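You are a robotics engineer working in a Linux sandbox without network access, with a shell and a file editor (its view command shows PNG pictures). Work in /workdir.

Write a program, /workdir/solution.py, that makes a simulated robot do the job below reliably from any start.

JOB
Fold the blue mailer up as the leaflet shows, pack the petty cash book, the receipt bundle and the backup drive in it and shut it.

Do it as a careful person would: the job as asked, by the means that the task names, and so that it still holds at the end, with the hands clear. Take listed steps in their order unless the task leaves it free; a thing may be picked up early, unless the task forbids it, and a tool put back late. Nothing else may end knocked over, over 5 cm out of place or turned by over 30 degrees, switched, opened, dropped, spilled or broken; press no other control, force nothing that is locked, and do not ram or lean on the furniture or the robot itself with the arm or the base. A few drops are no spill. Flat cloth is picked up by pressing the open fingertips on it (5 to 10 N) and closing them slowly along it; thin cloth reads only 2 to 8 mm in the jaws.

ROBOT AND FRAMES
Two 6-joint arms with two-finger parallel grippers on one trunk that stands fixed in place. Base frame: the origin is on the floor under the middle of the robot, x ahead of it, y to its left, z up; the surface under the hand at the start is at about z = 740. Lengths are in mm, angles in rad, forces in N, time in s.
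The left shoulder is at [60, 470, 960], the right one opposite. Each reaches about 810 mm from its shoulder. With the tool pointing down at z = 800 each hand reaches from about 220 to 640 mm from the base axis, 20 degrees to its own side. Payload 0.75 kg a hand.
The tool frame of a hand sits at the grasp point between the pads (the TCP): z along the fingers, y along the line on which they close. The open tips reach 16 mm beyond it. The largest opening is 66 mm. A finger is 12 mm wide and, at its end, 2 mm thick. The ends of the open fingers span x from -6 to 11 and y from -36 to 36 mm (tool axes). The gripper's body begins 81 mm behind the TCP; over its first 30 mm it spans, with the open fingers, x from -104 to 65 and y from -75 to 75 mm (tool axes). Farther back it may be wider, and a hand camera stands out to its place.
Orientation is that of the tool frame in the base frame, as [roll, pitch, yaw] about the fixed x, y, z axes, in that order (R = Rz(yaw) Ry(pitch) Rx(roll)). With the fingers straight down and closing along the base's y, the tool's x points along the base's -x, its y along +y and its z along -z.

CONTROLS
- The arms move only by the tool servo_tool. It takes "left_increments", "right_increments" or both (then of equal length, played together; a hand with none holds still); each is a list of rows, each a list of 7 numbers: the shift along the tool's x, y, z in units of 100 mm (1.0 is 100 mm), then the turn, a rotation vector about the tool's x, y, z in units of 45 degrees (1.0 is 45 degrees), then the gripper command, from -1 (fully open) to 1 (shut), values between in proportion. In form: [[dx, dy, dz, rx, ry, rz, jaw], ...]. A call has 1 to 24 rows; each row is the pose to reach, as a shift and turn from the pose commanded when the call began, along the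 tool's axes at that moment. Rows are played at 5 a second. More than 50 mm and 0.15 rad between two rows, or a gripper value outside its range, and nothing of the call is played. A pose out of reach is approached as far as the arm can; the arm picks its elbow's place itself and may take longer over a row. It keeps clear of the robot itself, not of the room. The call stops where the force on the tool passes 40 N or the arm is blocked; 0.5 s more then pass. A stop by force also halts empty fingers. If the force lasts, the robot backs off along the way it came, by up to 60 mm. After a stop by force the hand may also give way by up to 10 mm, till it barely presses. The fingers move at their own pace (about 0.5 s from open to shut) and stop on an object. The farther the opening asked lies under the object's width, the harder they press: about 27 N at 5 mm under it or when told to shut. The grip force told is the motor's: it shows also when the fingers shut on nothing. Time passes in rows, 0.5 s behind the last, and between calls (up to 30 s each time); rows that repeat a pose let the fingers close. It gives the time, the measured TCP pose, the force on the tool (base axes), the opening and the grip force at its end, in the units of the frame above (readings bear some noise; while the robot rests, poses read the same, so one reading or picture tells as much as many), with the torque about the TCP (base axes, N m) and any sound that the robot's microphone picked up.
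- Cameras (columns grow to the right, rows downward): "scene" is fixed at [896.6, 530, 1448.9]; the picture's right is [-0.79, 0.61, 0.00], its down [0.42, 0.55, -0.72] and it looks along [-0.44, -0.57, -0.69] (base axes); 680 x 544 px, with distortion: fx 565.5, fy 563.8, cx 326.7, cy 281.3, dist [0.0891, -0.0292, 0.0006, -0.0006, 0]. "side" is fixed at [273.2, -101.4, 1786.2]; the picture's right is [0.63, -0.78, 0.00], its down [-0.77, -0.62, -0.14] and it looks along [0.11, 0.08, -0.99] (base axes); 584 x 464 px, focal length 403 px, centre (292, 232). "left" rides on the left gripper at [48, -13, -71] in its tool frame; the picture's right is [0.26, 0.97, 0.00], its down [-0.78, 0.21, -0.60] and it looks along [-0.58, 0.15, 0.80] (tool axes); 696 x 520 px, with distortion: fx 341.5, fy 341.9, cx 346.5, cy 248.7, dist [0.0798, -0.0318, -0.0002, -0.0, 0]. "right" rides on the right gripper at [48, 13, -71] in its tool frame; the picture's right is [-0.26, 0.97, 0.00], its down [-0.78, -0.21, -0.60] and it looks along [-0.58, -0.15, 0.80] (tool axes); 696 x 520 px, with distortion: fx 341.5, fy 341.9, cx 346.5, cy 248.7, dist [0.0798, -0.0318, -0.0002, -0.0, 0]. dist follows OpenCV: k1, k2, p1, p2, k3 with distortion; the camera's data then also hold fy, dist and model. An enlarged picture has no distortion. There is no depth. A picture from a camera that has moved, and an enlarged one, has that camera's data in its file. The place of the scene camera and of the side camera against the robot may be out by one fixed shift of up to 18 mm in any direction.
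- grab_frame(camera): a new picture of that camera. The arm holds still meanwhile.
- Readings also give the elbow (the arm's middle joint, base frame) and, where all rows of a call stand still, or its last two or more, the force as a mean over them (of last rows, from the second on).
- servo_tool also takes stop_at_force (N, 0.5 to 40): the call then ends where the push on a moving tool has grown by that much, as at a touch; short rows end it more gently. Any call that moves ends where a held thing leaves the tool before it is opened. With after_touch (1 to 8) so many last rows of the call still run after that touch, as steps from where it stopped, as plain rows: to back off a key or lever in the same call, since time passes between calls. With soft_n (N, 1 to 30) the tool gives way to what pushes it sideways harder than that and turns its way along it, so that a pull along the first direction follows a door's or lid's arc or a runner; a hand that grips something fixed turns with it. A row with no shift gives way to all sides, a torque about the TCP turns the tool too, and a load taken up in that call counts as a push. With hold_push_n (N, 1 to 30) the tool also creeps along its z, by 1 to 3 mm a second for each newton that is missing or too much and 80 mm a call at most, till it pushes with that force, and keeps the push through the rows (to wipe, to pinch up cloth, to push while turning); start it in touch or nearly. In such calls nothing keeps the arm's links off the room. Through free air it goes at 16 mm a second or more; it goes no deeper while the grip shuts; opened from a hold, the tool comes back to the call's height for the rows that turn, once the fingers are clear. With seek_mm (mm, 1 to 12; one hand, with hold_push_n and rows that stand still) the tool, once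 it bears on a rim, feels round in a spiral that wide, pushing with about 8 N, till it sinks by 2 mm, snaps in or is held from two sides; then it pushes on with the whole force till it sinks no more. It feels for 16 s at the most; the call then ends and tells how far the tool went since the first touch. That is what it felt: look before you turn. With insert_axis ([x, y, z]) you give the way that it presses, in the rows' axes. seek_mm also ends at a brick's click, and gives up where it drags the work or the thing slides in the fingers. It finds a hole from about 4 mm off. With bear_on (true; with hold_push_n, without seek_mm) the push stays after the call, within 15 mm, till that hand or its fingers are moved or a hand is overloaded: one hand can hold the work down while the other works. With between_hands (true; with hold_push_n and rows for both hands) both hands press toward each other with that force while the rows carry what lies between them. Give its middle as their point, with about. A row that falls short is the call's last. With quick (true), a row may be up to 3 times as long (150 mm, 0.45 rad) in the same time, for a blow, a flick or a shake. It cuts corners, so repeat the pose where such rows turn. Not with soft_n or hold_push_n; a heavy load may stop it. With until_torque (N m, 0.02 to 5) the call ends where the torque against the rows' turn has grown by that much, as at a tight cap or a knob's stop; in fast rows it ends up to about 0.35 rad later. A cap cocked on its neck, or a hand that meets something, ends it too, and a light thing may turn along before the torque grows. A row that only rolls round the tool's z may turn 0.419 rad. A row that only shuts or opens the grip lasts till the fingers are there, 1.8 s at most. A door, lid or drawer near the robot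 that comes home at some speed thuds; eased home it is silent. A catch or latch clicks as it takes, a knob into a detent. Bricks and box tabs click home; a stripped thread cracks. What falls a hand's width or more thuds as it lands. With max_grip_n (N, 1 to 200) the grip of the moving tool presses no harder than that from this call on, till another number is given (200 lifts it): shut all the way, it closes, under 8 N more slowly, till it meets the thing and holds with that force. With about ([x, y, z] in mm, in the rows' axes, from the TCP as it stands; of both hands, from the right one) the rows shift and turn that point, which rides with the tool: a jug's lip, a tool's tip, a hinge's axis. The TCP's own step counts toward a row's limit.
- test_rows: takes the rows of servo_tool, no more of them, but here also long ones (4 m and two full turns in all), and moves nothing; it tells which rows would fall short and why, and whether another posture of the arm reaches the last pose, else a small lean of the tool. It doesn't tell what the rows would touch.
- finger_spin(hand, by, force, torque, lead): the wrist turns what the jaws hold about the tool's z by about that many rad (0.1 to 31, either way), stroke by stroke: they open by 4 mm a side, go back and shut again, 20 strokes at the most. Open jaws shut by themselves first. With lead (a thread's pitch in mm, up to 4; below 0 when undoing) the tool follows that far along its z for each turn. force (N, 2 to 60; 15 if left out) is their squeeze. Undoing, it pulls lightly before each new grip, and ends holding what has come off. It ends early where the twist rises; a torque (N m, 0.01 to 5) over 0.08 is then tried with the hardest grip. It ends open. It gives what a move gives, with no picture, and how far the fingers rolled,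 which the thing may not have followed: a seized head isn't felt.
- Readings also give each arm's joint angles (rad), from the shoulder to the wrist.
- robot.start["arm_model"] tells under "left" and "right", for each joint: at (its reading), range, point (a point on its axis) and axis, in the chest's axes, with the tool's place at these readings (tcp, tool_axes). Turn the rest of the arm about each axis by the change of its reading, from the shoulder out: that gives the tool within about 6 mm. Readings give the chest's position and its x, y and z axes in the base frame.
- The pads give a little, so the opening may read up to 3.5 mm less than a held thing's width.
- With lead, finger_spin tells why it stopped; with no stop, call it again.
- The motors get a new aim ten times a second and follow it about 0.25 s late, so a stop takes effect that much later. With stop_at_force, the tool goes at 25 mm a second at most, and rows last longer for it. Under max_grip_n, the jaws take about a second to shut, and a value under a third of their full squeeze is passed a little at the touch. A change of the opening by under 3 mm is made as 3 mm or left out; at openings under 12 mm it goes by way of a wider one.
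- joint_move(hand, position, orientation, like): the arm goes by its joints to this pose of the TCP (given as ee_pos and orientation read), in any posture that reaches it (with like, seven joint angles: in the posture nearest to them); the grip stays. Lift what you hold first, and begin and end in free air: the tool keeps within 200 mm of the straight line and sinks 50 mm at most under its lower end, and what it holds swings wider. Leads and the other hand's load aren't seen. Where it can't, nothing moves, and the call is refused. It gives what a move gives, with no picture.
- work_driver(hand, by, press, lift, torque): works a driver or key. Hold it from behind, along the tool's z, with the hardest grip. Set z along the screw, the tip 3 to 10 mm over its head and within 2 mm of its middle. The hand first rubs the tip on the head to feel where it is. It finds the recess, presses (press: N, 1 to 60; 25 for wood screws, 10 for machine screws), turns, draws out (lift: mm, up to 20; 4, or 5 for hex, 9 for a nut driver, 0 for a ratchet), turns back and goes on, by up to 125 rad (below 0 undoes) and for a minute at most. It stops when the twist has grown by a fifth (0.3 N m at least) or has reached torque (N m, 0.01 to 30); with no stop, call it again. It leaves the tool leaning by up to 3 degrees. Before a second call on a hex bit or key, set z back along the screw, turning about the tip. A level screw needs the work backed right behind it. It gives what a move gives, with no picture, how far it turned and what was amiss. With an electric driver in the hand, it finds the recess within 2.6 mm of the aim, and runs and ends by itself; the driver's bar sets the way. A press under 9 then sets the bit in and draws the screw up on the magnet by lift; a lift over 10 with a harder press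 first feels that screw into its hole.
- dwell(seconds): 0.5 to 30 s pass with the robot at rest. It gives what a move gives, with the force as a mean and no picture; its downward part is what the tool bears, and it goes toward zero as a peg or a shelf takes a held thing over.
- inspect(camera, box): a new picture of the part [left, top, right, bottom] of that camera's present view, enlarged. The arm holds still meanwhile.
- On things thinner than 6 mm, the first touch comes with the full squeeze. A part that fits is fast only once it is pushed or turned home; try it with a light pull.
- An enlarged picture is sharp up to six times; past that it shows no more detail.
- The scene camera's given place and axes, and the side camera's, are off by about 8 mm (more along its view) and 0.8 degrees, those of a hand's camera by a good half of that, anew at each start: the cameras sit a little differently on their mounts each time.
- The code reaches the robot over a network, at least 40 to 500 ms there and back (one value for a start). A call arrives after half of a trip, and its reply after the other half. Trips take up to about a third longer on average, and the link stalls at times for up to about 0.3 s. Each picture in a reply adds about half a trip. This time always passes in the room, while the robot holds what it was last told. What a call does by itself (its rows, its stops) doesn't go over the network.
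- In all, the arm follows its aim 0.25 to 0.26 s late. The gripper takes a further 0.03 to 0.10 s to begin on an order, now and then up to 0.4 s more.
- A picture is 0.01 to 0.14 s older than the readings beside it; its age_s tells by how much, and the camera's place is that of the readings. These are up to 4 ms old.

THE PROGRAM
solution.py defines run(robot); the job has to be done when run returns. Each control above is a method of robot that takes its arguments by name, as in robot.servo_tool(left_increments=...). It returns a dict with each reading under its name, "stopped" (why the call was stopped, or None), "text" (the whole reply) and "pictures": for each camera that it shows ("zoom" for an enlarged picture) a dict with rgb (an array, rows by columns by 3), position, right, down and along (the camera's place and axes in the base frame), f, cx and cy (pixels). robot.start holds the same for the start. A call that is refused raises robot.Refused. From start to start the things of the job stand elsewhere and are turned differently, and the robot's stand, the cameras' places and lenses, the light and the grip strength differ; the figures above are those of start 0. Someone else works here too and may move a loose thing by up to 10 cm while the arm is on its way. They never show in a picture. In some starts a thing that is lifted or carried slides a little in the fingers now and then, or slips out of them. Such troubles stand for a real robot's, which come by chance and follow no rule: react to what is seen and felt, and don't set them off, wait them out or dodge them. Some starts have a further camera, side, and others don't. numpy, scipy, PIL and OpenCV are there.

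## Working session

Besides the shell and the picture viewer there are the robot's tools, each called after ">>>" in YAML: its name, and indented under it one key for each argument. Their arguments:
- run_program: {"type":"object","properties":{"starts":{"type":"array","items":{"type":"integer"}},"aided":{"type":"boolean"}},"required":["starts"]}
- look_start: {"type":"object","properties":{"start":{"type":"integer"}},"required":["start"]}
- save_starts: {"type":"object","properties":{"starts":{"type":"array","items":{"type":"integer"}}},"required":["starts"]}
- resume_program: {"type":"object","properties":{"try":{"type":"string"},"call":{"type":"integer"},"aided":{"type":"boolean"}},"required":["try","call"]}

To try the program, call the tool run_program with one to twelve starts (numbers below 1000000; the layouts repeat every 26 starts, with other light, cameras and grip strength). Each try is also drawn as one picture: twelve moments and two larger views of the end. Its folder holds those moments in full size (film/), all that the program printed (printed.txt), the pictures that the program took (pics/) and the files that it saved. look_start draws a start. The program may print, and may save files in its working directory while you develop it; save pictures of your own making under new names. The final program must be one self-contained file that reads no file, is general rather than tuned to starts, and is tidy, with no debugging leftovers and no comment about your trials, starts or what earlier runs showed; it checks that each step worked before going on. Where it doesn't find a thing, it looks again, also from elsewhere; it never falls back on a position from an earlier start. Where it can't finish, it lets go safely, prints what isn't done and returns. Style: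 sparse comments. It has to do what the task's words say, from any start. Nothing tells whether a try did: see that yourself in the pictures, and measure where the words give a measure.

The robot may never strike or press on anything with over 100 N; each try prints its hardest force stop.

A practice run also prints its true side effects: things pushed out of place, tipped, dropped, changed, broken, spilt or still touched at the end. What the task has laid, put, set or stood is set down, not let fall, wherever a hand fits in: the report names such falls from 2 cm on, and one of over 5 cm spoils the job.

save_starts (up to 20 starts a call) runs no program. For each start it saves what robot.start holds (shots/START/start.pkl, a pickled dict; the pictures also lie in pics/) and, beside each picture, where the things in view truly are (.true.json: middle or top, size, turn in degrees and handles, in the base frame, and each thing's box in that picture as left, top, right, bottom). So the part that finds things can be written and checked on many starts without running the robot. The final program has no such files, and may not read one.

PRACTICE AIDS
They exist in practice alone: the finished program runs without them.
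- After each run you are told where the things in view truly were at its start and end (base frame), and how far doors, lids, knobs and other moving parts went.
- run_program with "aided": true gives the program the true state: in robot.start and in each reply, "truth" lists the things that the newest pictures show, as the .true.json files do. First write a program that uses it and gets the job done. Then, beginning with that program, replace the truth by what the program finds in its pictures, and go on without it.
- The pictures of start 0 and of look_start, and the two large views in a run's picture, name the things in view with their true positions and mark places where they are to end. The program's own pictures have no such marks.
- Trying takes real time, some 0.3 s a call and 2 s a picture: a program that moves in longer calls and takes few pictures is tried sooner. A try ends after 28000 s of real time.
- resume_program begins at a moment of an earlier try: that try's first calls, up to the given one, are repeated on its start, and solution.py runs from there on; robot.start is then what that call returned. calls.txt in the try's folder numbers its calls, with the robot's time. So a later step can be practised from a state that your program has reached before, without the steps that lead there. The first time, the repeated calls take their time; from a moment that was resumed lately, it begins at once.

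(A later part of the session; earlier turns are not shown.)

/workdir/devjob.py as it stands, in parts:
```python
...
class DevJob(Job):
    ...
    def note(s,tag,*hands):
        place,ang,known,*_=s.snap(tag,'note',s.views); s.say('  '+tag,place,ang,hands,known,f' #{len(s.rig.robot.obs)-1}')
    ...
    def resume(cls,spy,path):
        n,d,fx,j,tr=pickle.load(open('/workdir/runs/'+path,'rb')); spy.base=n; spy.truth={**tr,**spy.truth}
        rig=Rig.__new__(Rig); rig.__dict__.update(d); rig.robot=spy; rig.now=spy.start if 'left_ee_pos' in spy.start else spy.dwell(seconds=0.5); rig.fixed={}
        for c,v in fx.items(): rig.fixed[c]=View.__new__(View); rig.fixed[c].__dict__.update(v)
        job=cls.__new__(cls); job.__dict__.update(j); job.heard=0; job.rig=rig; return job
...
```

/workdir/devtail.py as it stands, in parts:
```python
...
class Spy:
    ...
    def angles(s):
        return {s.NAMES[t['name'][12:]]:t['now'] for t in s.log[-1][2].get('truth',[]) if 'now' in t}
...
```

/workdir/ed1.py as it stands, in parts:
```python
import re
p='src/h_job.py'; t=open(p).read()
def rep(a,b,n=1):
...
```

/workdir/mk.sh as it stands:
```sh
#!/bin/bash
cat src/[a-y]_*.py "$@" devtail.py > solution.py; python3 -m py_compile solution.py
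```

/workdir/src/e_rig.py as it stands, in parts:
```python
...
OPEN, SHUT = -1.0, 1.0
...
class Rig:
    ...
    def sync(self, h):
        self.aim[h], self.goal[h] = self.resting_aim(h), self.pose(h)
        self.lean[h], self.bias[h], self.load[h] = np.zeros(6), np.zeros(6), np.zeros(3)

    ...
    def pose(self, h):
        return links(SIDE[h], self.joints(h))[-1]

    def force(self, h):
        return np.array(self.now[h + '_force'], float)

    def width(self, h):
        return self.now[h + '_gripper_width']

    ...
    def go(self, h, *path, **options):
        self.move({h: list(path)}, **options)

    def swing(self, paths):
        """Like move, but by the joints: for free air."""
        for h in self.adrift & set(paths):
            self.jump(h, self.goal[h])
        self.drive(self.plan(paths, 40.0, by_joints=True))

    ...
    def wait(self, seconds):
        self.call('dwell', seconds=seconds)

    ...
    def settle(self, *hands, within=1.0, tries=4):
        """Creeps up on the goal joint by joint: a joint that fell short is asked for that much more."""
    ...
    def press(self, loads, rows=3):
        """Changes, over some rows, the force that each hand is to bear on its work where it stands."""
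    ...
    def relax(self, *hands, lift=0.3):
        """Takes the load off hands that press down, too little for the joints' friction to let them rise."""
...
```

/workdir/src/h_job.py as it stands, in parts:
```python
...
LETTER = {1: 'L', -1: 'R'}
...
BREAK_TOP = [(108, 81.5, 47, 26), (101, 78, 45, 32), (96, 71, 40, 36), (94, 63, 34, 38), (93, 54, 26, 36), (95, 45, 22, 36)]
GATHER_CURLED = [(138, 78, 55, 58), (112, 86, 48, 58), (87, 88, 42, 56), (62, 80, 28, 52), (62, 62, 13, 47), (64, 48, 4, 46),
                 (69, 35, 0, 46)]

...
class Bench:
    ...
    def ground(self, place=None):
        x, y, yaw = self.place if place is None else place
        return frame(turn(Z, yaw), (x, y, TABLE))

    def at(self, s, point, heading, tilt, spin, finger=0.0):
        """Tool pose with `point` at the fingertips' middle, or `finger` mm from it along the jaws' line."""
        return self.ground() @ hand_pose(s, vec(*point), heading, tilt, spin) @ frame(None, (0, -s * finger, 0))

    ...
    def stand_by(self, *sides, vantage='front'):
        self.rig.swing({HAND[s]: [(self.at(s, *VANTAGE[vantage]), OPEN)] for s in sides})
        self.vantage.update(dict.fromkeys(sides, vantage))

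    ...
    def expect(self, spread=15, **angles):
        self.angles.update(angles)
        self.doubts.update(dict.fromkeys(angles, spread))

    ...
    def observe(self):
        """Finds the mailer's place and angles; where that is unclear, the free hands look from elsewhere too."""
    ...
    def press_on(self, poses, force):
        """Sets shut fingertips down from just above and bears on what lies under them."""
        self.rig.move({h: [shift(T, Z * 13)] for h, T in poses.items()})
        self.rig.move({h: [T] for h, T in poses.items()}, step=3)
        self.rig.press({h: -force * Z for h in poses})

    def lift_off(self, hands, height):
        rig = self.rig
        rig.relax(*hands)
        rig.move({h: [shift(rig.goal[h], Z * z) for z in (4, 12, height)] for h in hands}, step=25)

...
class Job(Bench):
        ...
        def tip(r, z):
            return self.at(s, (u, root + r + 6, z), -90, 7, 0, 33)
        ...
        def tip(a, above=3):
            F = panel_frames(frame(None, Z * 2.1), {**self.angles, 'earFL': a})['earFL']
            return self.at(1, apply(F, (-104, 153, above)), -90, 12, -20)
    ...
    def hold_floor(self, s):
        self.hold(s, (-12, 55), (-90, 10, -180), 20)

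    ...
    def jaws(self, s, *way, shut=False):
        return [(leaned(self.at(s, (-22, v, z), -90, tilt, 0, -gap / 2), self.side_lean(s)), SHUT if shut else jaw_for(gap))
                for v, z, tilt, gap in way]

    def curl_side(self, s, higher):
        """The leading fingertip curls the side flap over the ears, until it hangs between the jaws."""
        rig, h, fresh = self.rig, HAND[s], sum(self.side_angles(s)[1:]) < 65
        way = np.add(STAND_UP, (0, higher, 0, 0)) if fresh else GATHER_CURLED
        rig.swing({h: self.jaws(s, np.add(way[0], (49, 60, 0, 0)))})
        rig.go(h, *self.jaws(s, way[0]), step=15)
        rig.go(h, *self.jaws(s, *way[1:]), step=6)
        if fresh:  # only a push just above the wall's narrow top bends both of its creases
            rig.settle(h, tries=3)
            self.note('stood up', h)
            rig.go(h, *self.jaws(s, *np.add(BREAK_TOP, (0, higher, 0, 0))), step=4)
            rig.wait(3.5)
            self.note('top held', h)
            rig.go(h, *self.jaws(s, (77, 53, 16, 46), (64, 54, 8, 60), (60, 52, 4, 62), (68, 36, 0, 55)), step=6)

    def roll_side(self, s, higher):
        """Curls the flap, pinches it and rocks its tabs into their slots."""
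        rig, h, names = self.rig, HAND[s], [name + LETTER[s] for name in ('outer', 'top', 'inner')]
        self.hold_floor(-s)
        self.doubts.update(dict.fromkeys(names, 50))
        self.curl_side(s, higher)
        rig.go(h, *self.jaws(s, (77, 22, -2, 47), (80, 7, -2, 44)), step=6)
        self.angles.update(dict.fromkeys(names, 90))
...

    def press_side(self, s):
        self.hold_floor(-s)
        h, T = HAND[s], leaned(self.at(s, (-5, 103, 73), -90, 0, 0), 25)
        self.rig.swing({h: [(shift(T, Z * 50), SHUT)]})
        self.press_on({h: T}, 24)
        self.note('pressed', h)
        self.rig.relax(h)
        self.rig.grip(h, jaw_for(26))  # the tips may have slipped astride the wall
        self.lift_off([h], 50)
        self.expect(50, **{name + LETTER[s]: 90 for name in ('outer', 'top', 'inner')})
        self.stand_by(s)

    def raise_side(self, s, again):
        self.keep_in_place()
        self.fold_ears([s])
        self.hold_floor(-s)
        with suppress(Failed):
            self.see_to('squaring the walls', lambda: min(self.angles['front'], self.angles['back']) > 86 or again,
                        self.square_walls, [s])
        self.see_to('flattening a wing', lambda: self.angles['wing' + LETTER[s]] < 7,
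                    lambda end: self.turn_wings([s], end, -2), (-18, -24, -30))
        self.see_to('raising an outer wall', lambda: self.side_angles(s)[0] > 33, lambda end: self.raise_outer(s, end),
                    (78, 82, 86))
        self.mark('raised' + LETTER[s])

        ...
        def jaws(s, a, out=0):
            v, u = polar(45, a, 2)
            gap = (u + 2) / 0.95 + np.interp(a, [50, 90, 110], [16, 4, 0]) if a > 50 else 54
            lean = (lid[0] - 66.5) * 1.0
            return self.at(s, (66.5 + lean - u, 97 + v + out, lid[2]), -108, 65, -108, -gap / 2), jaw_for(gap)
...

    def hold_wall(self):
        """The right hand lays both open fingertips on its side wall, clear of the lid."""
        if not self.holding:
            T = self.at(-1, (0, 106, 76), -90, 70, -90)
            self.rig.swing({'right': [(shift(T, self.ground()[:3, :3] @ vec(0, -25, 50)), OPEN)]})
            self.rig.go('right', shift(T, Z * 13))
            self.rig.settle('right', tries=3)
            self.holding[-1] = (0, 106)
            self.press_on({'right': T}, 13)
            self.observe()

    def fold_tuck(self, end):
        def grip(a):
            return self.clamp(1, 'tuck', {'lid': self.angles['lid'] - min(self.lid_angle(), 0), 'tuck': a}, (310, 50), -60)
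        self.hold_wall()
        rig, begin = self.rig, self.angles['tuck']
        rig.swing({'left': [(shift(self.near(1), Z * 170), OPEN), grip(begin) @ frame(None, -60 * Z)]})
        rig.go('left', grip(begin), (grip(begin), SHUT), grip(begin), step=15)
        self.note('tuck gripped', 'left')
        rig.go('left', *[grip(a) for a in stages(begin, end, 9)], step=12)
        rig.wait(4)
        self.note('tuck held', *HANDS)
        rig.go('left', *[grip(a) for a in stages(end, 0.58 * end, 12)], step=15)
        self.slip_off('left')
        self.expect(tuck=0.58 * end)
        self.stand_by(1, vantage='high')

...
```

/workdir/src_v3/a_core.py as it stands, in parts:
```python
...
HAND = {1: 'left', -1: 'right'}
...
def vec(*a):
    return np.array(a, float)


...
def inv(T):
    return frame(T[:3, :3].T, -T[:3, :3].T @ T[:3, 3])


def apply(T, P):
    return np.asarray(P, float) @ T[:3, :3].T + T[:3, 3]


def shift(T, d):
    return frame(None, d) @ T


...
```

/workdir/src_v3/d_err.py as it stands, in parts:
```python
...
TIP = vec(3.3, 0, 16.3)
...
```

```bash
cd /workdir; cp -r src src_v4; python3 - <<'E'
import re
p='src/h_job.py'; t=open(p).read()
old=t[t.index("    def press_side(self, s):"):t.index("    def raise_side(self, s, again):")]
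new='''    def lay_on_wall(self, s, v, force):
        """Lays both open fingers across a side wall's top, with their tips at `v`, and bears on it."""
        rig, h, T = self.rig, HAND[s], self.at(s, (0, v, 76), -90, 70, -90)
        rig.swing({h: [(self.at(s, (0, v + 25, 126), -90, 70, -90), OPEN)]})
        rig.go(h, shift(T, Z * 13))
        rig.settle(h, tries=3)
        self.press_on({h: T}, force)

    def press_side(self, s):
        self.hold_floor(-s)
        self.lay_on_wall(s, 97, 24)
        self.note('pressed', HAND[s])
        self.lift_off([HAND[s]], 60)
        self.expect(50, **{name + LETTER[s]: 90 for name in ('outer', 'top', 'inner')})
        self.stand_by(s)

'''
t=t.replace(old,new)
old=t[t.index("    def hold_wall(self):"):t.index("    def fold_tuck(self, end):")]
new='''    def hold_wall(self):
        """The right hand holds the box by its side wall: short of the wing's way, yet not on the wall's round shoulder."""
        rig, aim = self.rig, 104.7
        for n in range(4):
            if self.holding:
                _, v, z = apply(inv(self.ground()), rig.tip('right')) * (1, -1, 1)
                if n == 3 or (abs(v - 104.2) < 2.3 and z > 72):
                    return
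                aim -= np.clip(v - 104.2, -3, 3) * 0.6 * (n > 0)
                rig.relax('right')
                rig.go('right', *[shift(rig.goal['right'], (0, -y, z)) for y, z in ((2, 5), (10, 14), (20, 45))], step=10)
            self.holding[-1] = (0, aim)
            self.lay_on_wall(-1, aim, 13)
            self.observe()

'''
t=t.replace(old,new)
t=t.replace('''GATHER_CURLED = [(138, 78, 55, 58), (112, 86, 48, 58), (87, 88, 42, 56), (62, 80, 28, 52), (62, 62, 13, 47), (64, 48, 4, 46),
                 (69, 35, 0, 46)]''','''ONTO_RIDGE = [(138, 78, 55, 58), (112, 90, 56, 56), (90, 80, 56, 44), (90, 69, 58, 42)]
GATHER_CURLED = [(87, 86, 46, 50), (62, 80, 28, 52), (62, 62, 13, 47), (64, 48, 4, 46), (69, 35, 0, 46)]''')
t=t.replace("if fresh else GATHER_CURLED","if fresh else ONTO_RIDGE")
t=t.replace('''(68, 36, 0, 55)), step=6)
''','''(68, 36, 0, 55)), step=6)
        else:  # weight on the ridge bends the outer one of the two creases alone
            self.note('on ridge', h)
            rig.press({h: -26 * Z})
            rig.wait(5)
            self.note('ridge held', h)
            rig.relax(h)
            rig.go(h, *self.jaws(s, *GATHER_CURLED), step=6)
''')
open(p,'w').write(t)
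E
cat > e24.py <<'E'
def experiment(robot):
    job=DevJob.resume(robot,'064_start68/ck_priedL.pkl'); job.limit=3000; robot.base=590
    rig=job.rig; rig.sync('left'); rig.adrift.add('left'); rig.jaw['left']=OPEN; job.angles.update(outerL=53,topL=38,innerL=72); job.place=vec(392,8,1.6)+job.gauge; rig.clicks=0
    s=1; h='left'
    def tell(tag,*a):
        rig.now=r=rig.now; T=inv(job.ground())@rig.pose(h); w=rig.width(h); p=max([apply(T,TIP+Y*k*w/2) for k in (1,-1)],key=lambda x:x[2]); tr={t['name']:t for t in r.get('truth') or []}
        print(tag,p[1:],[tr.get(f'blue mailer {h} {k}',{}).get('now') for k in ('outer wall','wall top','inner wall')],rig.force(h).round(),rig.force('right').round(),rig.clicks,tr.get('blue mailer',{}).get('centre'))
    job.note=tell
    job.observe(); tell('start')
    job.roll_side(1,0); tell('rolled'); job.observe(); job.press_side(1); job.observe(); tell('end')
E
./mk.sh devjob.py e24.py; python3 dry.py 11 3,4,9; cat tmp/tk5.txt
```

```text
== 3 rolling the right side in 464 183
471 push_back_wall:420 square_walls:494 r.d405-wingR=-2 r.rail-wingR=-3 r.bridge-wingR=6
474 push_back_wall:425 square_walls:494 r.rail-wingR=-2 r.d405-wingR=1 r.bridge-wingR=7
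557 curl_side:549 roll_side:566 r.rail-innerR=-12 r.sing=11 r.neck-innerR=8
565 curl_side:552 roll_side:566 r.rail-innerR=-12
566 roll_side:567 attempt:622 r.rail-innerR=-5
569 roll_side:570 attempt:622 HH rail-rail=15
573 roll_side:575 attempt:622 HH rail-rail=15
574 roll_side:574 attempt:622 HH rail-rail=15
576 roll_side:575 attempt:622 r.rail-front=5 HH rail-rail=8
577 roll_side:577 attempt:622 r.rail-front=5 HH rail-rail=8
578 roll_side:578 attempt:622 r.rail-front=5 HH rail-rail=8
== 4 rolling the left side in 598 240
699 curl_side:549 roll_side:566 l.rail-innerL=-12 l.sing=11 l.neck-innerL=8
706 curl_side:552 roll_side:566 l.rail-innerL=-12
708 roll_side:567 attempt:622 l.rail-innerL=-5
711 roll_side:570 attempt:622 HH rail-rail=15
715 roll_side:575 attempt:622 HH rail-rail=15
716 roll_side:574 attempt:622 HH rail-rail=15
718 roll_side:575 attempt:622 l.rail-front=4 HH rail-rail=8
719 roll_side:577 attempt:622 l.rail-front=4 HH rail-rail=8
720 roll_side:578 attempt:622 l.rail-front=4 HH rail-rail=8
== 9 shutting the lid 859 353
902 shut_lid:814 see_to:154 l.cam-tuck=4
905 shut_lid:814 see_to:154 l.rail-tuck=-9
909 shut_lid:817 see_to:154 l.rail-tuck=0
925 lift_off:198 shut_lid:829 l.rail-tuck=5
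time 933.250000000001 381
```

>>> resume_program:
  try: "064_start68"
  call: 590
  aided: true

```text
start 68: the program ran to its end; ended at 1066 s after 10 calls; force stops 0; side effects: records is still touched; records left inner is still touched; picture: runs/065_start68/film.png
truly, at the start (base frame, mm): blue mailer middle [310.0, -78.0, 741.0], turned -74.0 degrees; petty cash book middle [659.0, -300.0, 748.0], turned 110.0 degrees; blue mailer inside top [313.0, -77.0, 743.0], turned -74.0 degrees; receipt bundle middle [484.0, -442.0, 748.0], turned -7.0 degrees; backup drive middle [675.0, 164.0, 748.0], turned 21.0 degrees; blue mailer right inner wall middle [368.0, -288.0, 741.0], turned to 0.0 degrees (shut 90.0, open 0.0); blue mailer right wall top middle [358.0, -252.0, 741.0], turned to 0.0 degrees (shut 90.0, open 0.0); blue mailer left outer wall middle [271.0, 60.0, 741.0], turned to 0.0 degrees (shut 90.0, open 0.0); blue mailer left wall top middle [261.0, 96.0, 741.0], turned to 0.0 degrees (shut 90.0, open 0.0); blue mailer right outer wall middle [348.0, -216.0, 741.0], turned to 0.0 degrees (shut 90.0, open 0.0); blue mailer left inner wall middle [251.0, 132.0, 741.0], turned to 0.0 degrees (shut 90.0, open 0.0); blue mailer left back ear middle [370.0, 79.0, 741.0], turned to 0.0 degrees (shut 90.0, open 0.0); blue mailer right back ear middle [442.0, -181.0, 741.0], turned to 0.0 degrees (shut 90.0, open 0.0); blue mailer left front ear middle [177.0, 25.0, 741.0], turned to -0.0 degrees (shut 90.0, open 0.0); blue mailer right front ear middle [250.0, -235.0, 741.0], turned to -0.0 degrees (shut 90.0, open 0.0); blue mailer back wall middle [407.0, -51.0, 741.0], turned to -0.0 degrees (shut 90.0, open 0.0)
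truly, at the end (base frame, mm): blue mailer middle [392.0, 8.0, 741.0], turned -89.0 degrees; petty cash book middle [443.0, -472.0, 748.0], turned 107.0 degrees; blue mailer inside top [396.0, 8.0, 743.0], turned -89.0 degrees; receipt bundle middle [294.0, -478.0, 748.0], turned -19.0 degrees; backup drive middle [441.0, 411.0, 748.0], turned 31.0 degrees; blue mailer left front ear middle [352.0, 113.0, 775.0], turned to 89.2 degrees (shut 90.0, open 0.0); blue mailer left wall top middle [389.0, 121.0, 813.0], turned to 43.9 degrees (shut 90.0, open 0.0); blue mailer left outer wall middle [389.0, 120.0, 776.0], turned to 84.3 degrees (shut 90.0, open 0.0); blue mailer left inner wall middle [390.0, 92.0, 796.0], turned to 87.7 degrees (shut 90.0, open 0.0); blue mailer right inner wall middle [394.0, -93.0, 776.0], turned to 85.7 degrees (shut 90.0, open 0.0); blue mailer right front ear middle [358.0, -98.0, 775.0], turned to 89.6 degrees (shut 90.0, open 0.0); blue mailer right outer wall middle [395.0, -100.0, 776.0], turned to 89.6 degrees (shut 90.0, open 0.0); blue mailer left back ear middle [427.0, 115.0, 776.0], turned to 89.1 degrees (shut 90.0, open 0.0); blue mailer right wall top middle [395.0, -97.0, 810.0], turned to 93.7 degrees (shut 90.0, open 0.0); blue mailer right back ear middle [432.0, -96.0, 776.0], turned to 89.6 degrees (shut 90.0, open 0.0); blue mailer front wall middle [325.0, 7.0, 776.0], turned to 89.0 degrees (shut 90.0, open 0.0)
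truly, parts that move: blue mailer right inner wall turns from 90 (shut) to 0 (open) degrees: 0 at the start, 0 to 111 on the way, 85.7 at the end; blue mailer right wall top turns from 90 (shut) to 0 (open) degrees: 0 at the start, 0 to 99.8 on the way, 93.7 at the end; blue mailer left outer wall turns from 90 (shut) to 0 (open) degrees: 0 at the start, 0 to 90.4 on the way, 84.3 at the end; blue mailer left wall top turns from 90 (shut) to 0 (open) degrees: 0 at the start, -0.5 to 65.2 on the way, 43.9 at the end; blue mailer right outer wall turns from 90 (shut) to 0 (open) degrees: 0 at the start, 0 to 90.4 on the way, 89.6 at the end; blue mailer left inner wall turns from 90 (shut) to 0 (open) degrees: 0 at the start, -0.3 to 120.3 on the way, 87.7 at the end; blue mailer left back ear turns from 90 (shut) to 0 (open) degrees: 0 at the start, -26.6 to 146.4 on the way, 89.1 at the end; blue mailer right back ear turns from 90 (shut) to 0 (open) degrees: 0 at the start, -26.6 to 146.6 on the way, 89.6 at the end
start [291.8 189.8] [None, None, None] [ 4. -2. -1.] [ 1. -0. 23.] 0 [392.0, 8.0, 741.0]
on ridge [92.8 68.1] [85.2, 41.1, 82.2] [-3.  5.  3.] [ 1.  0. 21.] 0 [392.0, 8.0, 741.0]
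ridge held [93.3 64.3] [84.4, 43.8, 88.3] [ 8. -8. 15.] [ 1.  0. 22.] 0 [392.0, 8.0, 741.0]
end')
    ~~~~~~~~~~~~~^^^^^
  File "solution.py", line 1589, in roll_side
    self.curl_side(s, higher)
    ~~~~~~~~~~~~~~^^^^^^^^^^^
  File "solution.py", line 1582, in curl_side
    rig.go(h, *self.jaws(s, *GATHER_CURLED), step=6)
    ~~~~~~^^^^^^^^^^^^^^^^^^^^^^^^^^^^^^^^^^^^^^^^^^
  File "solution.py", line 615, in go
    self.move({h: list(path)}, **options)
    ~~~~~~~~~^^^^^^^^^^^^^^^^^^^^^^^^^^^^
  File "solution.py", line 612, in move
    self.drive(self.plan(paths, step), **options)
               ~~~~~~~~~^^^^^^^^^^^^^
  File "solution.py", line 561, in plan
    ends[h] = (T, jaw, self.solve(h, T, None if by_joints else state[h][2]))
                       ~~~~~~~~~~^^^^^^^^^^^^^^^^^^^^^^^^^^^^^^^^^^^^^^^^^^
  File "solution.py", line 583, in solve
    raise Failed(f'the {h} arm cannot reach {np.round(T[:3, 3])}')
<run_path>.Failed: the left arm cannot reach [367.  96. 822.]
```

```bash
cd /workdir; cat tmp/tk5.txt; ps aux | grep tk5 | head -3
```

```text
064_start45 72 [('earFL+11', np.float64(0.72), 22.9), ('earFL+11', np.float64(0.72), 22.9)]
064_start45 100 [('lid+90 tuck+27 wingL-17 wingR-19', np.float64(0.61), 0.5), ('lid+90 tuck+27 wingL-17 wingR-19', np.float64(0.61), 0.5)]
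064_start66 95 [('lid+90 tuck+30 wingR-13', np.float64(0.42), 10.9), ('lid+90 tuck+30 wingR-13', np.float64(0.42), 11.2)]
064_start68 93 [('x+38 y-23 yaw-11 lid+13 tuck+33 wingL+21 outerL-18', np.float64(0.12), 39.7), ('x+38 y-23 yaw-11 lid+13 tuck+33 wingL+21 outerL-18', np.float64(0.12), 76.7)]
064_start70 54 [('x-16 y-144 yaw-6 back+18 earBL-81 earFL-27 earBR-71 outerR-25', np.float64(0.22), 37.2), ('x-16 y-144 yaw-6 back+18 earBL-81 earFL-27 earBR-71 outerR-25', np.float64(0.22), 44.9)]
064_start70 66 [('x-12', np.float64(0.51), 17.5), ('x-12', np.float64(0.51), 17.3)]
064_start70 92 [('lid+87 tuck+30', np.float64(0.59), 7.5), ('lid+87 tuck+30', np.float64(0.59), 7.7)]
064_start80 75 [('x+24 y+22 yaw-10 back-29 earBL-23 earFL+19 outerL+19', np.float64(0.07), 35.2), ('x+24 y+22 yaw-10 back-28 earBL-23 earFL+19 outerL+24 innerL-13', np.float64(0.07), 66.6)]
064_start80 99 [('wingR-12', np.float64(0.72), 0.3), ('wingR-12', np.float64(0.72), 0.5)]
064_start80 105 [('wingR-11', np.float64(0.71), 0.3), ('wingR-11', np.float64(0.71), 0.5)]
064_start82 52 [('earBL-12', np.float64(0.67), 24.0), ('earBL-12', np.float64(0.67), 38.8)]
064_start82 58 [('y-7 earBR+24 earFR+30 innerR-10', np.float64(0.59), 23.3), ('y-7 earBR+24 earFR+30 innerR-10', np.float64(0.59), 22.7)]
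064_start82 81 [('wingL-12', np.float64(0.52), 0.5), ('wingL-12', np.float64(0.52), 0.5)]
064_start82 93 [('lid+88 tuck+29 wingL-39 wingR-11', np.float64(0.54), 0.5), ('lid+88 tuck+29 wingL-39 wingR-11', np.float64(0.54), 0.6)]
064_start82 97 [('', np.float64(0.49), 11.6), ('lid-94', np.float64(0.58), 0.6)]
064_start86 54 [('earFR+13', np.float64(0.75), 14.3), ('earFR+13', np.float64(0.75), 22.4)]
064_start89 88 [('lid+92 tuck+27 wingL-50', np.float64(0.65), 7.8), ('lid+92 tuck+27 wingL-50', np.float64(0.65), 7.8)]
064_start91 102 [('lid+90 tuck+33 wingL-16', np.float64(0.44), 7.8), ('lid+90 tuck+33 wingL-16', np.float64(0.44), 7.9)]
80 [np.float64(6.463750000000002), np.float64(8.63)] [17, 18]
agent     5765  0.0  0.0   4320  2656 ?        S    11:53   0:00 grep tk5
```

```bash
cd /workdir; cat tk5.py; cat tk4.py; cat src/f_track.py
```

```text
from tk import *
from multiprocessing import Pool
ns=dict(globals()); exec(open('tmp/f_track_old.py').read(),ns); old=ns['track']
def two(track,V,state,spreads):
    b,f,s=track(V,state,spreads)
    if f[0]<0.45*s[0]: b,f,s=track(V,state,spreads,far=True)
    return b,f[0]/s[0]
def one(run):
    L,O=loadobs(run); out=[]; rng=np.random.default_rng(int(run[9:])); idx=[i for i,o in enumerate(O) if o['kind']=='observe' and i>3]
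    pick=sorted(set(list(rng.choice(idx,4,replace=False))+[idx[-1],idx[-2],idx[-4]]))
    for i in pick:
        o=O[i]; V=getviews(L,o)
        if len(o['fixed'])>1 and rng.random()<0.4: V.pop('side')
        V=list(V.values()); good=st(*o['found']); state=good.copy(); state[:3]+=rng.uniform(-1,1,3)*(45,45,14)
        if i==idx[-1]: state[5:7]=(1,58) if good[5]>70 else (90,90)
        if i==idx[-2] and rng.random()<0.5: state[5:7]=(90,90)
        spreads=np.r_[3,3,1,[0.1 if n in o['locked'] else 20 if abs(state[3+k])>3 else 2 for k,n in enumerate(CREASES)]]
        res=[]
        for tr in (old,track):
            t=time.process_time(); b,share=two(tr,V,state,spreads); e=b-good
            for k in 'LR': a=3+CREASES.index('top'+k); e[a+1]+=e[a]; e[a]=0
            if good[5]>60: e[[6,9,15]]=0
            res.append((' '.join(f'{n}{x:+.0f}' for n,x,l in zip(['x','y','yaw']+CREASES,e,[4,4,2]+[10]*16) if abs(x)>l),round(share,2),round(time.process_time()-t,1)))
        out.append((run,i,res))
    return out
if __name__=='__main__':
    runs=[os.path.basename(d) for d in sorted(glob.glob('runs/064*'))]
    R=sum(Pool(2).map(one,runs,1),[])
    for r in R:
        if r[2][0][0] or r[2][1][0]: print(*r)
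    print(len(R),[np.mean([r[2][k][2] for r in R]) for k in (0,1)],[sum(bool(r[2][k][0]) for r in R) for k in (0,1)])
from tk import *
L,O=loadobs('064_start82'); o=O[97]
rig=Rig.__new__(Rig); rig.error=o['error']; rig.fixed={c:type('V',(),{'pose':p}) for c,p in o['fixed'].items()}
rig.now=[l[2] for l in L[:o['calls'][0]] if 'left_ee_pos' in l[2]][-1]
V=[rig.view(c,p) for c,p,_ in pics(L,o)]; print([c for c,p,_ in pics(L,o)])
place,ang=o['believed']; state=st(place,ang); print(o['doubts'],state)
spreads=np.r_[3,3,1,[0.1 if n in o['locked'] else o['doubts'].get(n,2+2*(abs(ang[n])>3)) for n in CREASES]]
b,f,s=track(V[:4],state,spreads); print(b,f[0],s[0])
b,f,s=track(V,state,spreads,far=True); print(b,f[:5],s[:5])
t=b.copy(); t[3:]=state[3:]; t,f,s=refine(V,t,np.minimum(spreads,6),(1.6,1,.6,.6)); print(t,f[:5],s[:5])
print(scores(V,np.array([b,t]),np.arange(len(EDGE)),0.7))
print(CREASES)
for x in (b,t):
    for v in V: print(scores([v],x[None],np.arange(len(EDGE)),0.7).round(),end=' ')
    print()
cv2.imwrite('tmp/ob.png',np.vstack([np.hstack(draw(dict(enumerate(V[i:i+3])),[b,t],520)) for i in (0,3)]))


# ---------------------------------------------------------------- following the mailer as it is folded

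NAMES = list(PANELS)
PARENT = [NAMES.index(PANELS[name][0] or name) for name in NAMES]
CARRIES = np.eye(len(NAMES), dtype=bool)
for child in range(1, len(NAMES)):
    CARRIES[:, child] |= CARRIES[:, PARENT[child]]
MAP_ORIGIN = vec(-140, -256)
JUMP = 7.0
SCANS = [[[i], [i + 1, i + 2]] if name.startswith('outer') else [[i]]
         for i, name in enumerate(NAMES) if not name.startswith(('floor', 'top', 'inner'))]


def panel_map():
    """Which panel each square millimetre of the flat blank belongs to."""
    labels = np.full((512, 472), -1, np.int16)
    for i, name in enumerate(NAMES):
        cv2.fillPoly(labels, [np.round((PANELS[name][3] - MAP_ORIGIN) * 16).astype(np.int32)], i, shift=4)
    return labels


def panel_at(P):
    u, v = (np.clip(P[..., k] - MAP_ORIGIN[k] + 0.5, 0, PANEL_MAP.shape[1 - k] - 1).astype(np.int16) for k in (0, 1))
    return PANEL_MAP[v, u]


def panel_edges():
    """Samples of all outlines: points, outward normals, panel, and the crease that they lie on (0 for a cut edge)."""
    rims = [rim_samples(PANELS[name][3], 7) for name in NAMES]
    panel = np.concatenate([[i] * len(points) for i, (points, _) in enumerate(rims)])
    points, normals = map(np.vstack, zip(*rims))
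    other, parent = panel_at(points + 1.5 * normals), np.array(PARENT)
    return points, normals, panel, np.select([other < 0, parent[panel] == other, parent[other] == panel], [0, panel, other])


PANEL_MAP = panel_map()
EDGE, EDGE_OUT, EDGE_PANEL, EDGE_CREASE = panel_edges()


def all_frames(states):
    """Panel frames for rows of (x, y, yaw, crease angles)."""
    T = np.tile(np.eye(4), (len(states), len(NAMES), 1, 1))
    for i, name in enumerate(NAMES):
        _, point, axis, _ = PANELS[name]
        R = T[:, i, :3, :3] = Rotation.from_rotvec(np.radians(states[:, [2 + i]]) * (axis if i else Z)).as_matrix()
        if i:
            T[:, i, :3, 3] = point - R @ point
            T[:, i] = T[:, PARENT[i]] @ T[:, i]
        else:
            T[:, 0, :3, 3] = np.c_[states[:, :2], np.full(len(states), TABLE + CARD / 2)]
    return T


def in_sight(T, eye, P):
    """Whether no panel stands between the eye and the points; all are given for several states."""
    R, t = T[..., :3, :3].astype(np.float32), T[..., None, :3, 3].astype(np.float32)
    c, p = (eye.astype(np.float32) - t) @ R, (P[:, None].astype(np.float32) - t) @ R
    behind = (c[..., 2] * p[..., 2] < 0) & (np.abs(p[..., 2]) > 0.3)
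    share = p[..., 2:] / np.where(behind, p[..., 2] - c[..., 2], 1)[..., None]
    hit = panel_at(p[..., :2] + share * (c[..., :2] - p[..., :2]))
    return ~np.any(behind & (hit == np.arange(len(NAMES))[:, None]), 1)


class Outline:
    """The edges `index` as a camera would see them in each of the states, and what its picture shows there."""

    def __init__(self, view, states, T, index, step, count, rigid=False):
        panel, crease, eye = EDGE_PANEL[index], EDGE_CREASE[index], view.pose[:3, 3]
        R, t = T[..., :3, :3][:, panel], T[..., :3, 3][:, panel]
        face = np.sign(np.sum((eye - t) * R[..., 2], -1, keepdims=True)) * CARD / 2
        fold = np.where(crease > 0, states[:, 2 + crease], 0)
        out = np.einsum('kmij,mj->kmi', R, EDGE_OUT[index])
        mitre = np.tan(np.radians(np.clip(fold, -100, 100)) / 2)[..., None]
        self.points = P = t + np.einsum('kmij,mj->kmi', R, EDGE[index]) + face * (R[..., 2] - mitre * out)
        depth = (P - eye) @ view.pose[:3, 2]
        scale = view.focal[0] / np.maximum(depth, 20)
        self.pixels = px = view.project(P)
        along, across = view.project(P + np.cross(R[..., 2], out)) - px, view.project(P + out) - px
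        length = np.linalg.norm(along, axis=-1) + 1e-9
        n = along[..., ::-1] * (1, -1) / length[..., None]
        width = np.sum(n * across, -1)
        self.normals = n = n * np.sign(width)[..., None]
        self.spacing = np.maximum(step * scale, 1.2)
        line = px[..., None, :] + (n * self.spacing[..., None])[..., None, :] * np.arange(-count - 1, count + 2)[:, None]
        tint, light, hidden = np.moveaxis(sample(view.signs, line.reshape(len(T), -1, 2)).reshape(*line.shape[:3], 3), -1, 0)
        card = np.clip((tint - 0.1) / 0.12, 0, 1)
        cut = np.clip((tint[..., :-2] - tint[..., 2:]) / 0.22, 0, None)
        shade = np.abs(light[..., :-2] - light[..., 2:]) / 0.3 * card[..., 2:]
        self.strength = np.maximum(cut, np.minimum(shade, 0.6 + 0.1 * shade)) * np.maximum(card[..., :-2], 0.0)
        self.card = card[..., :count + 1].max(-1)
        seen = in_sight(T[:1], eye, P[:1]) if rigid else in_sight(T, eye, P)
        self.weight = (seen * (depth > 30) * view.shows(px, 4) * (hidden.max(-1) < 0.1) * np.minimum(length / scale, 1)
                       * np.clip(np.abs(width) / scale / 0.15 - 0.6, 0, 1)
                       * np.where(crease > 0, np.clip(np.abs(fold) / 60 - 0.3, 0, 0.5), 1))

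    def score(self):
        taper = 1 - 0.5 * np.linspace(-1, 1, self.strength.shape[-1]) ** 2
        return np.sum(self.weight * (np.max(np.minimum(self.strength, 1) * taper, -1) + 0.4 * self.card - 0.7), -1)


def scores(views, states, index, step, rigid=False):
    """How well each state fits the pictures; card under the table counts against it."""
    out = []
    for part in np.array_split(states, 1 + len(states) // 300):
        T = all_frames(part)
        outlines = [Outline(view, part, T, index, step, 2, rigid) for view in views]
        out.append(sum(o.score() for o in outlines) - np.clip(TABLE - 4 - outlines[0].points[..., 2].min(1), 0, None))
    return np.concatenate(out)


def edges_of(panels, without, most):
    """Edge samples of the panels and what hangs on them, but for what hangs on the creases `without`."""
    index = np.flatnonzero((CARRIES[panels].any(0) & ~CARRIES[without].any(0))[EDGE_PANEL])
    return index[::1 + len(index) // most]


def grid_of(*axes):
    return np.stack(np.meshgrid(*axes), -1).reshape(-1, len(axes))


def scan_place(views, state, doubtful, spans, steps):
    grid = grid_of(*[np.arange(-a, a + 0.1, b) for a, b in zip(spans, steps)])
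    states = state + np.pad(grid[np.argsort(np.abs(grid / steps).sum(1))], ((0, 0), (0, len(CREASES))))
    state = states[scores(views, states, edges_of([0], doubtful, 160), 0.4 * steps[0], True).argmax()]
    return refine(views, state, np.r_[8, 8, 3, np.ones(len(CREASES))], (2,))[0]


def scan_creases(views, state, groups, spreads, doubtful):
    """The likeliest angles of groups of creases that bend alike; far from the expected ones only on clear evidence."""
    axes, ways, own = [], np.zeros((len(groups), len(state))), sum(groups, [])
    index = edges_of(own, [i for i in doubtful if i > max(own)], 90)
    for group, way in zip(groups, ways):
        way[np.add(group, 2)] = 1 / len(group)
        step = np.degrees(3.5 / np.ptp(EDGE[index] @ np.cross(Z, PANELS[NAMES[group[0]]][2])))
        offsets = np.arange(-int(220 / step), int(220 / step)) * step
        axes.append(offsets[(np.abs(state @ way + offsets / len(group) - 40) < 80) | (offsets == 0)])
    grid = grid_of(*axes)
    states = state + grid @ ways
    costs = 1.5 * np.abs(grid / [spreads[2 + group[-1]] for group in groups]).sum(1)
    values = scores(views, states, index, 1.2)
    return states[np.argmax(values - np.where(values > JUMP, np.minimum(costs, JUMP), costs))]


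def refine(views, state, spreads, steps):
    """Draws the model's edges onto those in the pictures; gives the state, and for each panel how much of the
    outline that it carries was found and how much should have been."""
    index, size, expected = np.arange(len(EDGE)), len(state), state
    prior = np.r_[spreads, np.tile([1.5, 1.5], len(views))] ** -2.0
    for step in steps:
        T, parts = all_frames(state[None]), []
        for k, view in enumerate(views):
            o = Outline(view, state[None], T, index, step, 5)
            P, n, strength, ticks = o.points[0], o.normals[0], o.strength[0], np.arange(-5.0, 6)
            offset, best = peaks(strength * (1 - 0.012 * ticks ** 2), ticks)
            sure = np.clip(strength[index, best] * 2 - 0.7, 0, 1) * (np.abs(offset) < 4.5)
            pull = np.stack([np.sum((view.project(P + d) - o.pixels[0]) * n, 1) for d in np.eye(3)], 1)
            J = np.zeros((len(P), len(prior)))
            J[:, :2], J[:, size + 2 * k:size + 2 * k + 2] = pull[:, :2], n
            for i, name in enumerate(NAMES):
                _, point, axis, _ = PANELS[name]
                arm = np.cross(T[0, i, :3, :3] @ (axis if i else Z), P - apply(T[0, i], point if i else np.zeros(3)))
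                J[:, 2 + i] = np.radians(np.sum(pull * arm, 1)) * CARRIES[i, EDGE_PANEL]
            noise = np.hypot(np.linalg.norm(pull, axis=1) * max(step, 0.6), 0.6)
            part = J / noise[:, None], offset * o.spacing[0] / noise, o.weight[0], sure
            parts.append([a[o.weight[0] > 0] for a in part])
        J, miss, shown, sure = map(np.concatenate, zip(*parts))
        gap, change = np.pad(expected - state, (0, 2 * len(views))), np.zeros(len(prior))
        for _ in range(6):
            w = 0.3 * shown * sure / (1 + (miss - J @ change) ** 2) ** 1.5
            change = np.linalg.solve(J.T @ (J * w[:, None]) + np.diag(prior), J.T @ (w * miss) + prior * gap)
        state = state + change[:size]
    telling = np.minimum(np.abs(J[:, 2:size]) / 0.4, 1)
    return state, (shown * sure * (np.abs(miss - J @ change) < 2)) @ telling, shown @ telling


def track(views, state, spreads, far=False):
    """Place and crease angles of the mailer, starting from what they should be, give or take `spreads`."""
    doubtful = [i for i in range(1, len(NAMES)) if spreads[2 + i] > 8]
    moved = scan_place(views, state, doubtful, *(((150, 150, 36), (10, 10, 3)) if far else ((24, 24, 7.5), (8, 8, 2.5))))
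    fits = []
    for guess in (moved, state)[:1 + np.any(np.abs(moved - state)[:3] > (4, 4, 1.5))]:
        for left_out in (doubtful, []):  # a wall or lid that seems to have swung is tried again with its flaps on
            found = guess
            for groups in SCANS:
                for part in [groups] if groups[0][0] in doubtful else [[group] for group in groups]:
                    if spreads[2 + part[0][0]] > 1:
                        found = scan_creases(views, found, part, spreads, left_out)
            fits.append(refine(views, found, np.minimum(spreads, 6), (1.6, 1.0, 0.6, 0.6)))
            if np.abs(found - guess)[3:6].max() < 12:
                break
    return fits[scores(views, np.array([fit[0] for fit in fits]), np.arange(len(EDGE)), 0.7).argmax()]
```

```bash
cd /workdir; for r in 055 056 057 058 059 060 061 062 063; do echo "== $r"; grep -n "DZ=" runs/${r}_start60/solution.py | cut -c1-80; cut -c1-150 runs/${r}_start60/printed.txt | head -14; done; for r in runs/064_*; do echo $r $(grep -E "top held" $r/trace.txt | sed -E 's/.*\] (.*) \|.*/\1;/' | sed -E 's/^.*top held \[[^]]*\]//' | grep -oE "(top|inner)[LR]=[0-9]+" | tr '\n' ' '); done
```

```text
== 055
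1961:    DZ=0
968   roll [400 2 -0.8] outerL=76 topL=7 innerL=71 |l p[-20  97  24] m[ 3 -5 16] F[-8  6 30] w51 ^row 4 (left hand): the held thing left the tool; the
973   pinched [400 2 -0.8] outerL=69 |l p[-19 101  23] m[ 3 -3  8] F[ 1 -4  6] w51 #1
978   rocked [400 2 -0.8] front=85 outerL=66 topL=14 innerL=82 |l p[-20 117  16] m[2 9 3] F[-9 16 22] w51 #2
983   rocked [400 2 -0.8] innerL=86 |l p[-20 120  14] m[ 2 11  1] F[-7 14 24] w51 #3
996 obs [399 2 -0.5] front=88 ^row 7 (left hand): the held thing left the tool; the comman #4 e.earBL-7 e.lid+3 e.earFL+9
1026   pressed [399 3 -0.3] earFL=83 outerL=27 topL=4 innerL=45 |l p[-11 108  60] m[ -6   5 -13] F[ 9 -8 13] w0 #5
1036 obs [399 3 -0.3] earFL=73 #6 e.lid+3

== 056
1961:    DZ=0
968   top held [400 2 -0.8] outerL=88 topL=84 innerL=69 |l p[-21 108  42] m[ 1 -4  4] F[-3  3  4] w37 #0
975   roll [400 2 -0.8] topL=90 |l p[-22 101   9] m[ 0 -1  2] F[ 2 -2  2] w45 #1
979   pinched [400 2 -0.8] earBL=90 topL=69 innerL=111 |l p[-23 107  11] m[-1  2 -4] F[ 5 -8  0] w8 #2
984   rocked [398 3 0.0] earFL=90 topL=79 innerL=101 |l p[-26 108  11] m[-4  1 -2] F[-6  5  9] w10 #3
989   rocked [398 3 0.0]  |l p[-26 111  10] m[-4  2 -2] F[-8  5 13] w15 ~heard: click, click #4
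1000 obs [398 3 0.0]  #5 e.innerL+8 e.earFL-6 e.place[ 1.  -3.5 -0. ]
1020   pressed [398 3 0.0] topL=87 innerL=93 |l p[ -7 102  69] m[-2 -1 -4] F[  9 -12  18] w0 #6
1030 obs [396 6 0.6]  #7 e.innerL+8 e.earFL-8 e.place[ 1.1 -3.   0.1]

== 057
1961:    DZ=-3

    self.curl_side(s)
    ~~~~~~~~~~~~~~^^^
  File "solution.py", line 1565, in curl_side
    rig.go(h, *self.jaws(s, *way[1:]), step=6)
    ~~~~~~^^^^^^^^^^^^^^^^^^^^^^^^^^^^^^^^^^^^
  File "solution.py", line 615, in go
    self.move({h: list(path)}, **options)
    ~~~~~~~~~^^^^^^^^^^^^^^^^^^^^^^^^^^^^
  File "solution.py", line 612, in move
    self.drive(self.plan(paths, step), **options)
    ~~~~~~~~~~^^^^^^^^^^^^^^^^^^^^^^^^^^^^^^^^^^^
  File "solution.py", line 597, in drive
    self.send(self.spread(paths), **options)
== 058
1963:    DZ=0; s=1; h='left'; way=np.array(STAND_UP+BREAK_TOP,float); way[4:8,1]
up [119.5  80.4] [85.1, 3.7, 27.1] [ 2.  2. -5.] [ 2. -0. 23.]
settled [118.5  82.6] [85.0, 4.2, 27.7] [-0.  2. -6.] [ 1.  0. 22.]
[108.  83.] [106.7  86.9] [90.0, 6.2, 34.4] [-4.  6.  4.] [ 1.  0. 22.]
[101.  81.] [101.5  83.9] [90.4, 14.6, 52.1] [-7.  9.  7.] [ 1.  0. 21.]
[96. 75.] [94.9 79.9] [90.4, 22.5, 67.6] [-4.  8.  7.] [ 0. -0. 23.]
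[94. 66.] [93.1 72.4] [90.4, 42.9, 71.2] [-4.  4.  8.] [ 0.  0. 22.]
[93. 56.] [90.9 61.7] [85.4, 62.5, 71.1] [-4.  4.  5.] [ 1.  0. 23.]
[95. 45.] [92.4 50.6] [88.0, 66.0, 87.7] [-3.  4.  5.] [ 0.  1. 22.]
== 059
1963:    DZ=0; s=1; h='left'; way=np.array(STAND_UP+BREAK_TOP,float); way[5:9,1]
up [115.7  85.4] [83.3, 8.3, 41.4] [-4.  5.  6.] [ 2.  0. 22.]
settled [115.5  82.7] [85.7, 8.2, 39.5] [3. 1. 6.] [ 1.  0. 23.]
[108.  81.] [109.7  80.2] [90.4, 15.2, 36.1] [-8. 11. 10.] [ 1. -0. 21.]
[101.  78.] [104.8  77.8] [90.5, 46.2, 39.4] [-8. 15. 11.] [ 0. -2. 24.]
[96. 72.] [96.2 73.1] [82.1, 67.1, 41.9] [-3.  4.  5.] [ 0. -1. 22.]
[94. 63.] [93.5 66.7] [83.9, 70.4, 53.4] [-4.  6.  6.] [ 0. -0. 23.]
[93. 54.] [90.5 58.3] [87.0, 75.1, 64.1] [-4.  4.  5.] [ 1. -1. 22.]
[95. 45.] [92.  49.1] [88.8, 88.7, 66.9] [-4.  3.  4.] [ 0. -1. 23.]
== 060
1963:    DZ=0; s=1; h='left'
stood up [117.8  83.1] [84.4, 6.1, 34.2] [-4.  5.  4.] [ 1.  0. 22.] 0
top held [92.  49.7] [88.4, 82.3, 71.4] [-3.  2.  4.] [ 1.  1. 23.] 0
roll [121.1  10.1] [88.7, 82.7, 75.6] [ 2. -3.  4.] [ 1.  0. 22.] 0
pinched [102.4  12.2] [90.0, 68.6, 111.5] [ 6. -7. -4.] [ 1. -1. 25.] 0
rocked [112.9  12.4] [90.4, 77.4, 102.9] [-2.  3.  8.] [ 1.  0. 22.] 0
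rocked [117.7  12.8] [90.4, 79.8, 100.5] [-1.  1. 12.] [-0. -0. 23.] 2
rolled [290.7 189.7] [None, None, 100.2] [ 6. -3. -1.] [ 0. -1. 22.] 2
pressed [102.5  70.8] [89.7, 79.5, 99.8] [ 7. -7. 19.] [ 1.  2. 21.] 2
end [287.3 189.7] [None, None, 99.3] [ 7. -4. -0.] [ 0.  2. 21.] 2
== 061
1963:    DZ=2; s=1; h='left'
stood up [117.7  85.9] [83.4, 5.5, 32.2] [-3.  6.  4.] [ 2.  0. 23.] 0
top held [91.2 51.1] [87.8, 66.5, 84.6] [-2.  2.  4.] [ 0. -0. 22.] 0
roll [122.4  10.1] [88.5, 64.4, 95.0] [ 2. -2.  4.] [ 1. -1. 23.] 0
pinched [101.7  11.6] [90.3, 61.9, 117.8] [  8. -10.  -1.] [-1. -1. 24.] 0
rocked [113.   11.8] [90.4, 64.1, 115.7] [-5.  4. 10.] [ 1.  1. 22.] 0
rocked [117.7  12.1] [90.4, 65.4, 114.4] [-4.  1. 12.] [ 0.  1. 22.] 0
rolled [291.  190.4] [None, None, None] [ 6. -3. -1.] [ 0. -1. 23.] 0
pressed [101.5  75.7] [49.8, 39.7, 80.0] [ 6. -6. 30.] [ 2.  1. 19.] 0
end [289.7 190.1] [None, None, None] [ 6. -3. -0.] [ 0.  0. 22.] 0
== 062
1963:    DZ=-3; s=1; h='left'
stood up [117.3  80.3] [86.4, 6.0, 32.9] [ 6. -2. -4.] [ 1. -1. 23.] 0
top held [91.7 49.7] [88.5, 83.8, 69.7] [-3.  2.  4.] [ 0.  0. 23.] 0
roll [121.8   9.8] [88.8, 87.2, 71.6] [ 1. -2.  3.] [ 0.  0. 22.] 0
pinched [102.3  11.3] [90.0, 68.8, 111.2] [ 8. -9. -1.] [-1. -2. 24.] 0
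rocked [112.9  11.3] [90.4, 78.3, 102.0] [-2.  3.  8.] [ 1. -0. 23.] 0
rocked [118.5  11.8] [90.4, 80.4, 100.0] [-5.  2. 12.] [ 1.  2. 22.] 2
rolled [291.1 190.6] [None, None, 99.3] [ 6. -3. -1.] [ 1. -1. 23.] 2
pressed [102.6  69.9] [89.6, 88.4, 92.0] [  9. -11.  18.] [ 0.  1. 22.] 2
end [286.9 190.2] [None, None, 90.9] [ 6. -2. -1.] [-0.  1. 22.] 2
== 063
1963:    DZ=-6; s=1; h='left'
stood up [117.1  77.5] [87.6, 6.1, 33.3] [1. 0. 4.] [ 0. -0. 23.] 0
 self.curl_side(s)
    ~~~~~~~~~~~~~~^^^
  File "solution.py", line 1568, in curl_side
    rig.go(h, *self.jaws(s, *BREAK_TOP), step=4)
    ~~~~~~^^^^^^^^^^^^^^^^^^^^^^^^^^^^^^^^^^^^^^
  File "solution.py", line 615, in go
    self.move({h: list(path)}, **options)
    ~~~~~~~~~^^^^^^^^^^^^^^^^^^^^^^^^^^^^
  File "solution.py", line 612, in move
    self.drive(self.plan(paths, step), **options)
    ~~~~~~~~~~^^^^^^^^^^^^^^^^^^^^^^^^^^^^^^^^^^^
  File "solution.py", line 597, in drive
    self.send(self.spread(paths), **options)
runs/064_start45 topR=100 innerR=50 topL=100 innerL=47
runs/064_start56 topR=99 innerR=47 topL=98 innerL=50
runs/064_start66 topR=58 innerR=98 topL=99 innerL=47
runs/064_start68 topR=100 innerR=46 topL=61 innerL=95
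runs/064_start70 topR=99 innerR=50 topL=98 innerL=50
runs/064_start71 topR=99 innerR=52 topL=100 innerL=50
runs/064_start80 topR=98 innerR=52 topL=99 innerL=54
runs/064_start81 topR=54 innerR=48 topR=99 topL=100 innerL=51
runs/064_start82 topR=98 innerR=50 topL=100 innerL=48
runs/064_start86 topR=98 innerR=47 topL=100 innerL=51
runs/064_start89 topR=99 innerR=52 topL=99 innerL=49
runs/064_start91 topR=98 innerR=53 topL=100 innerL=49
```

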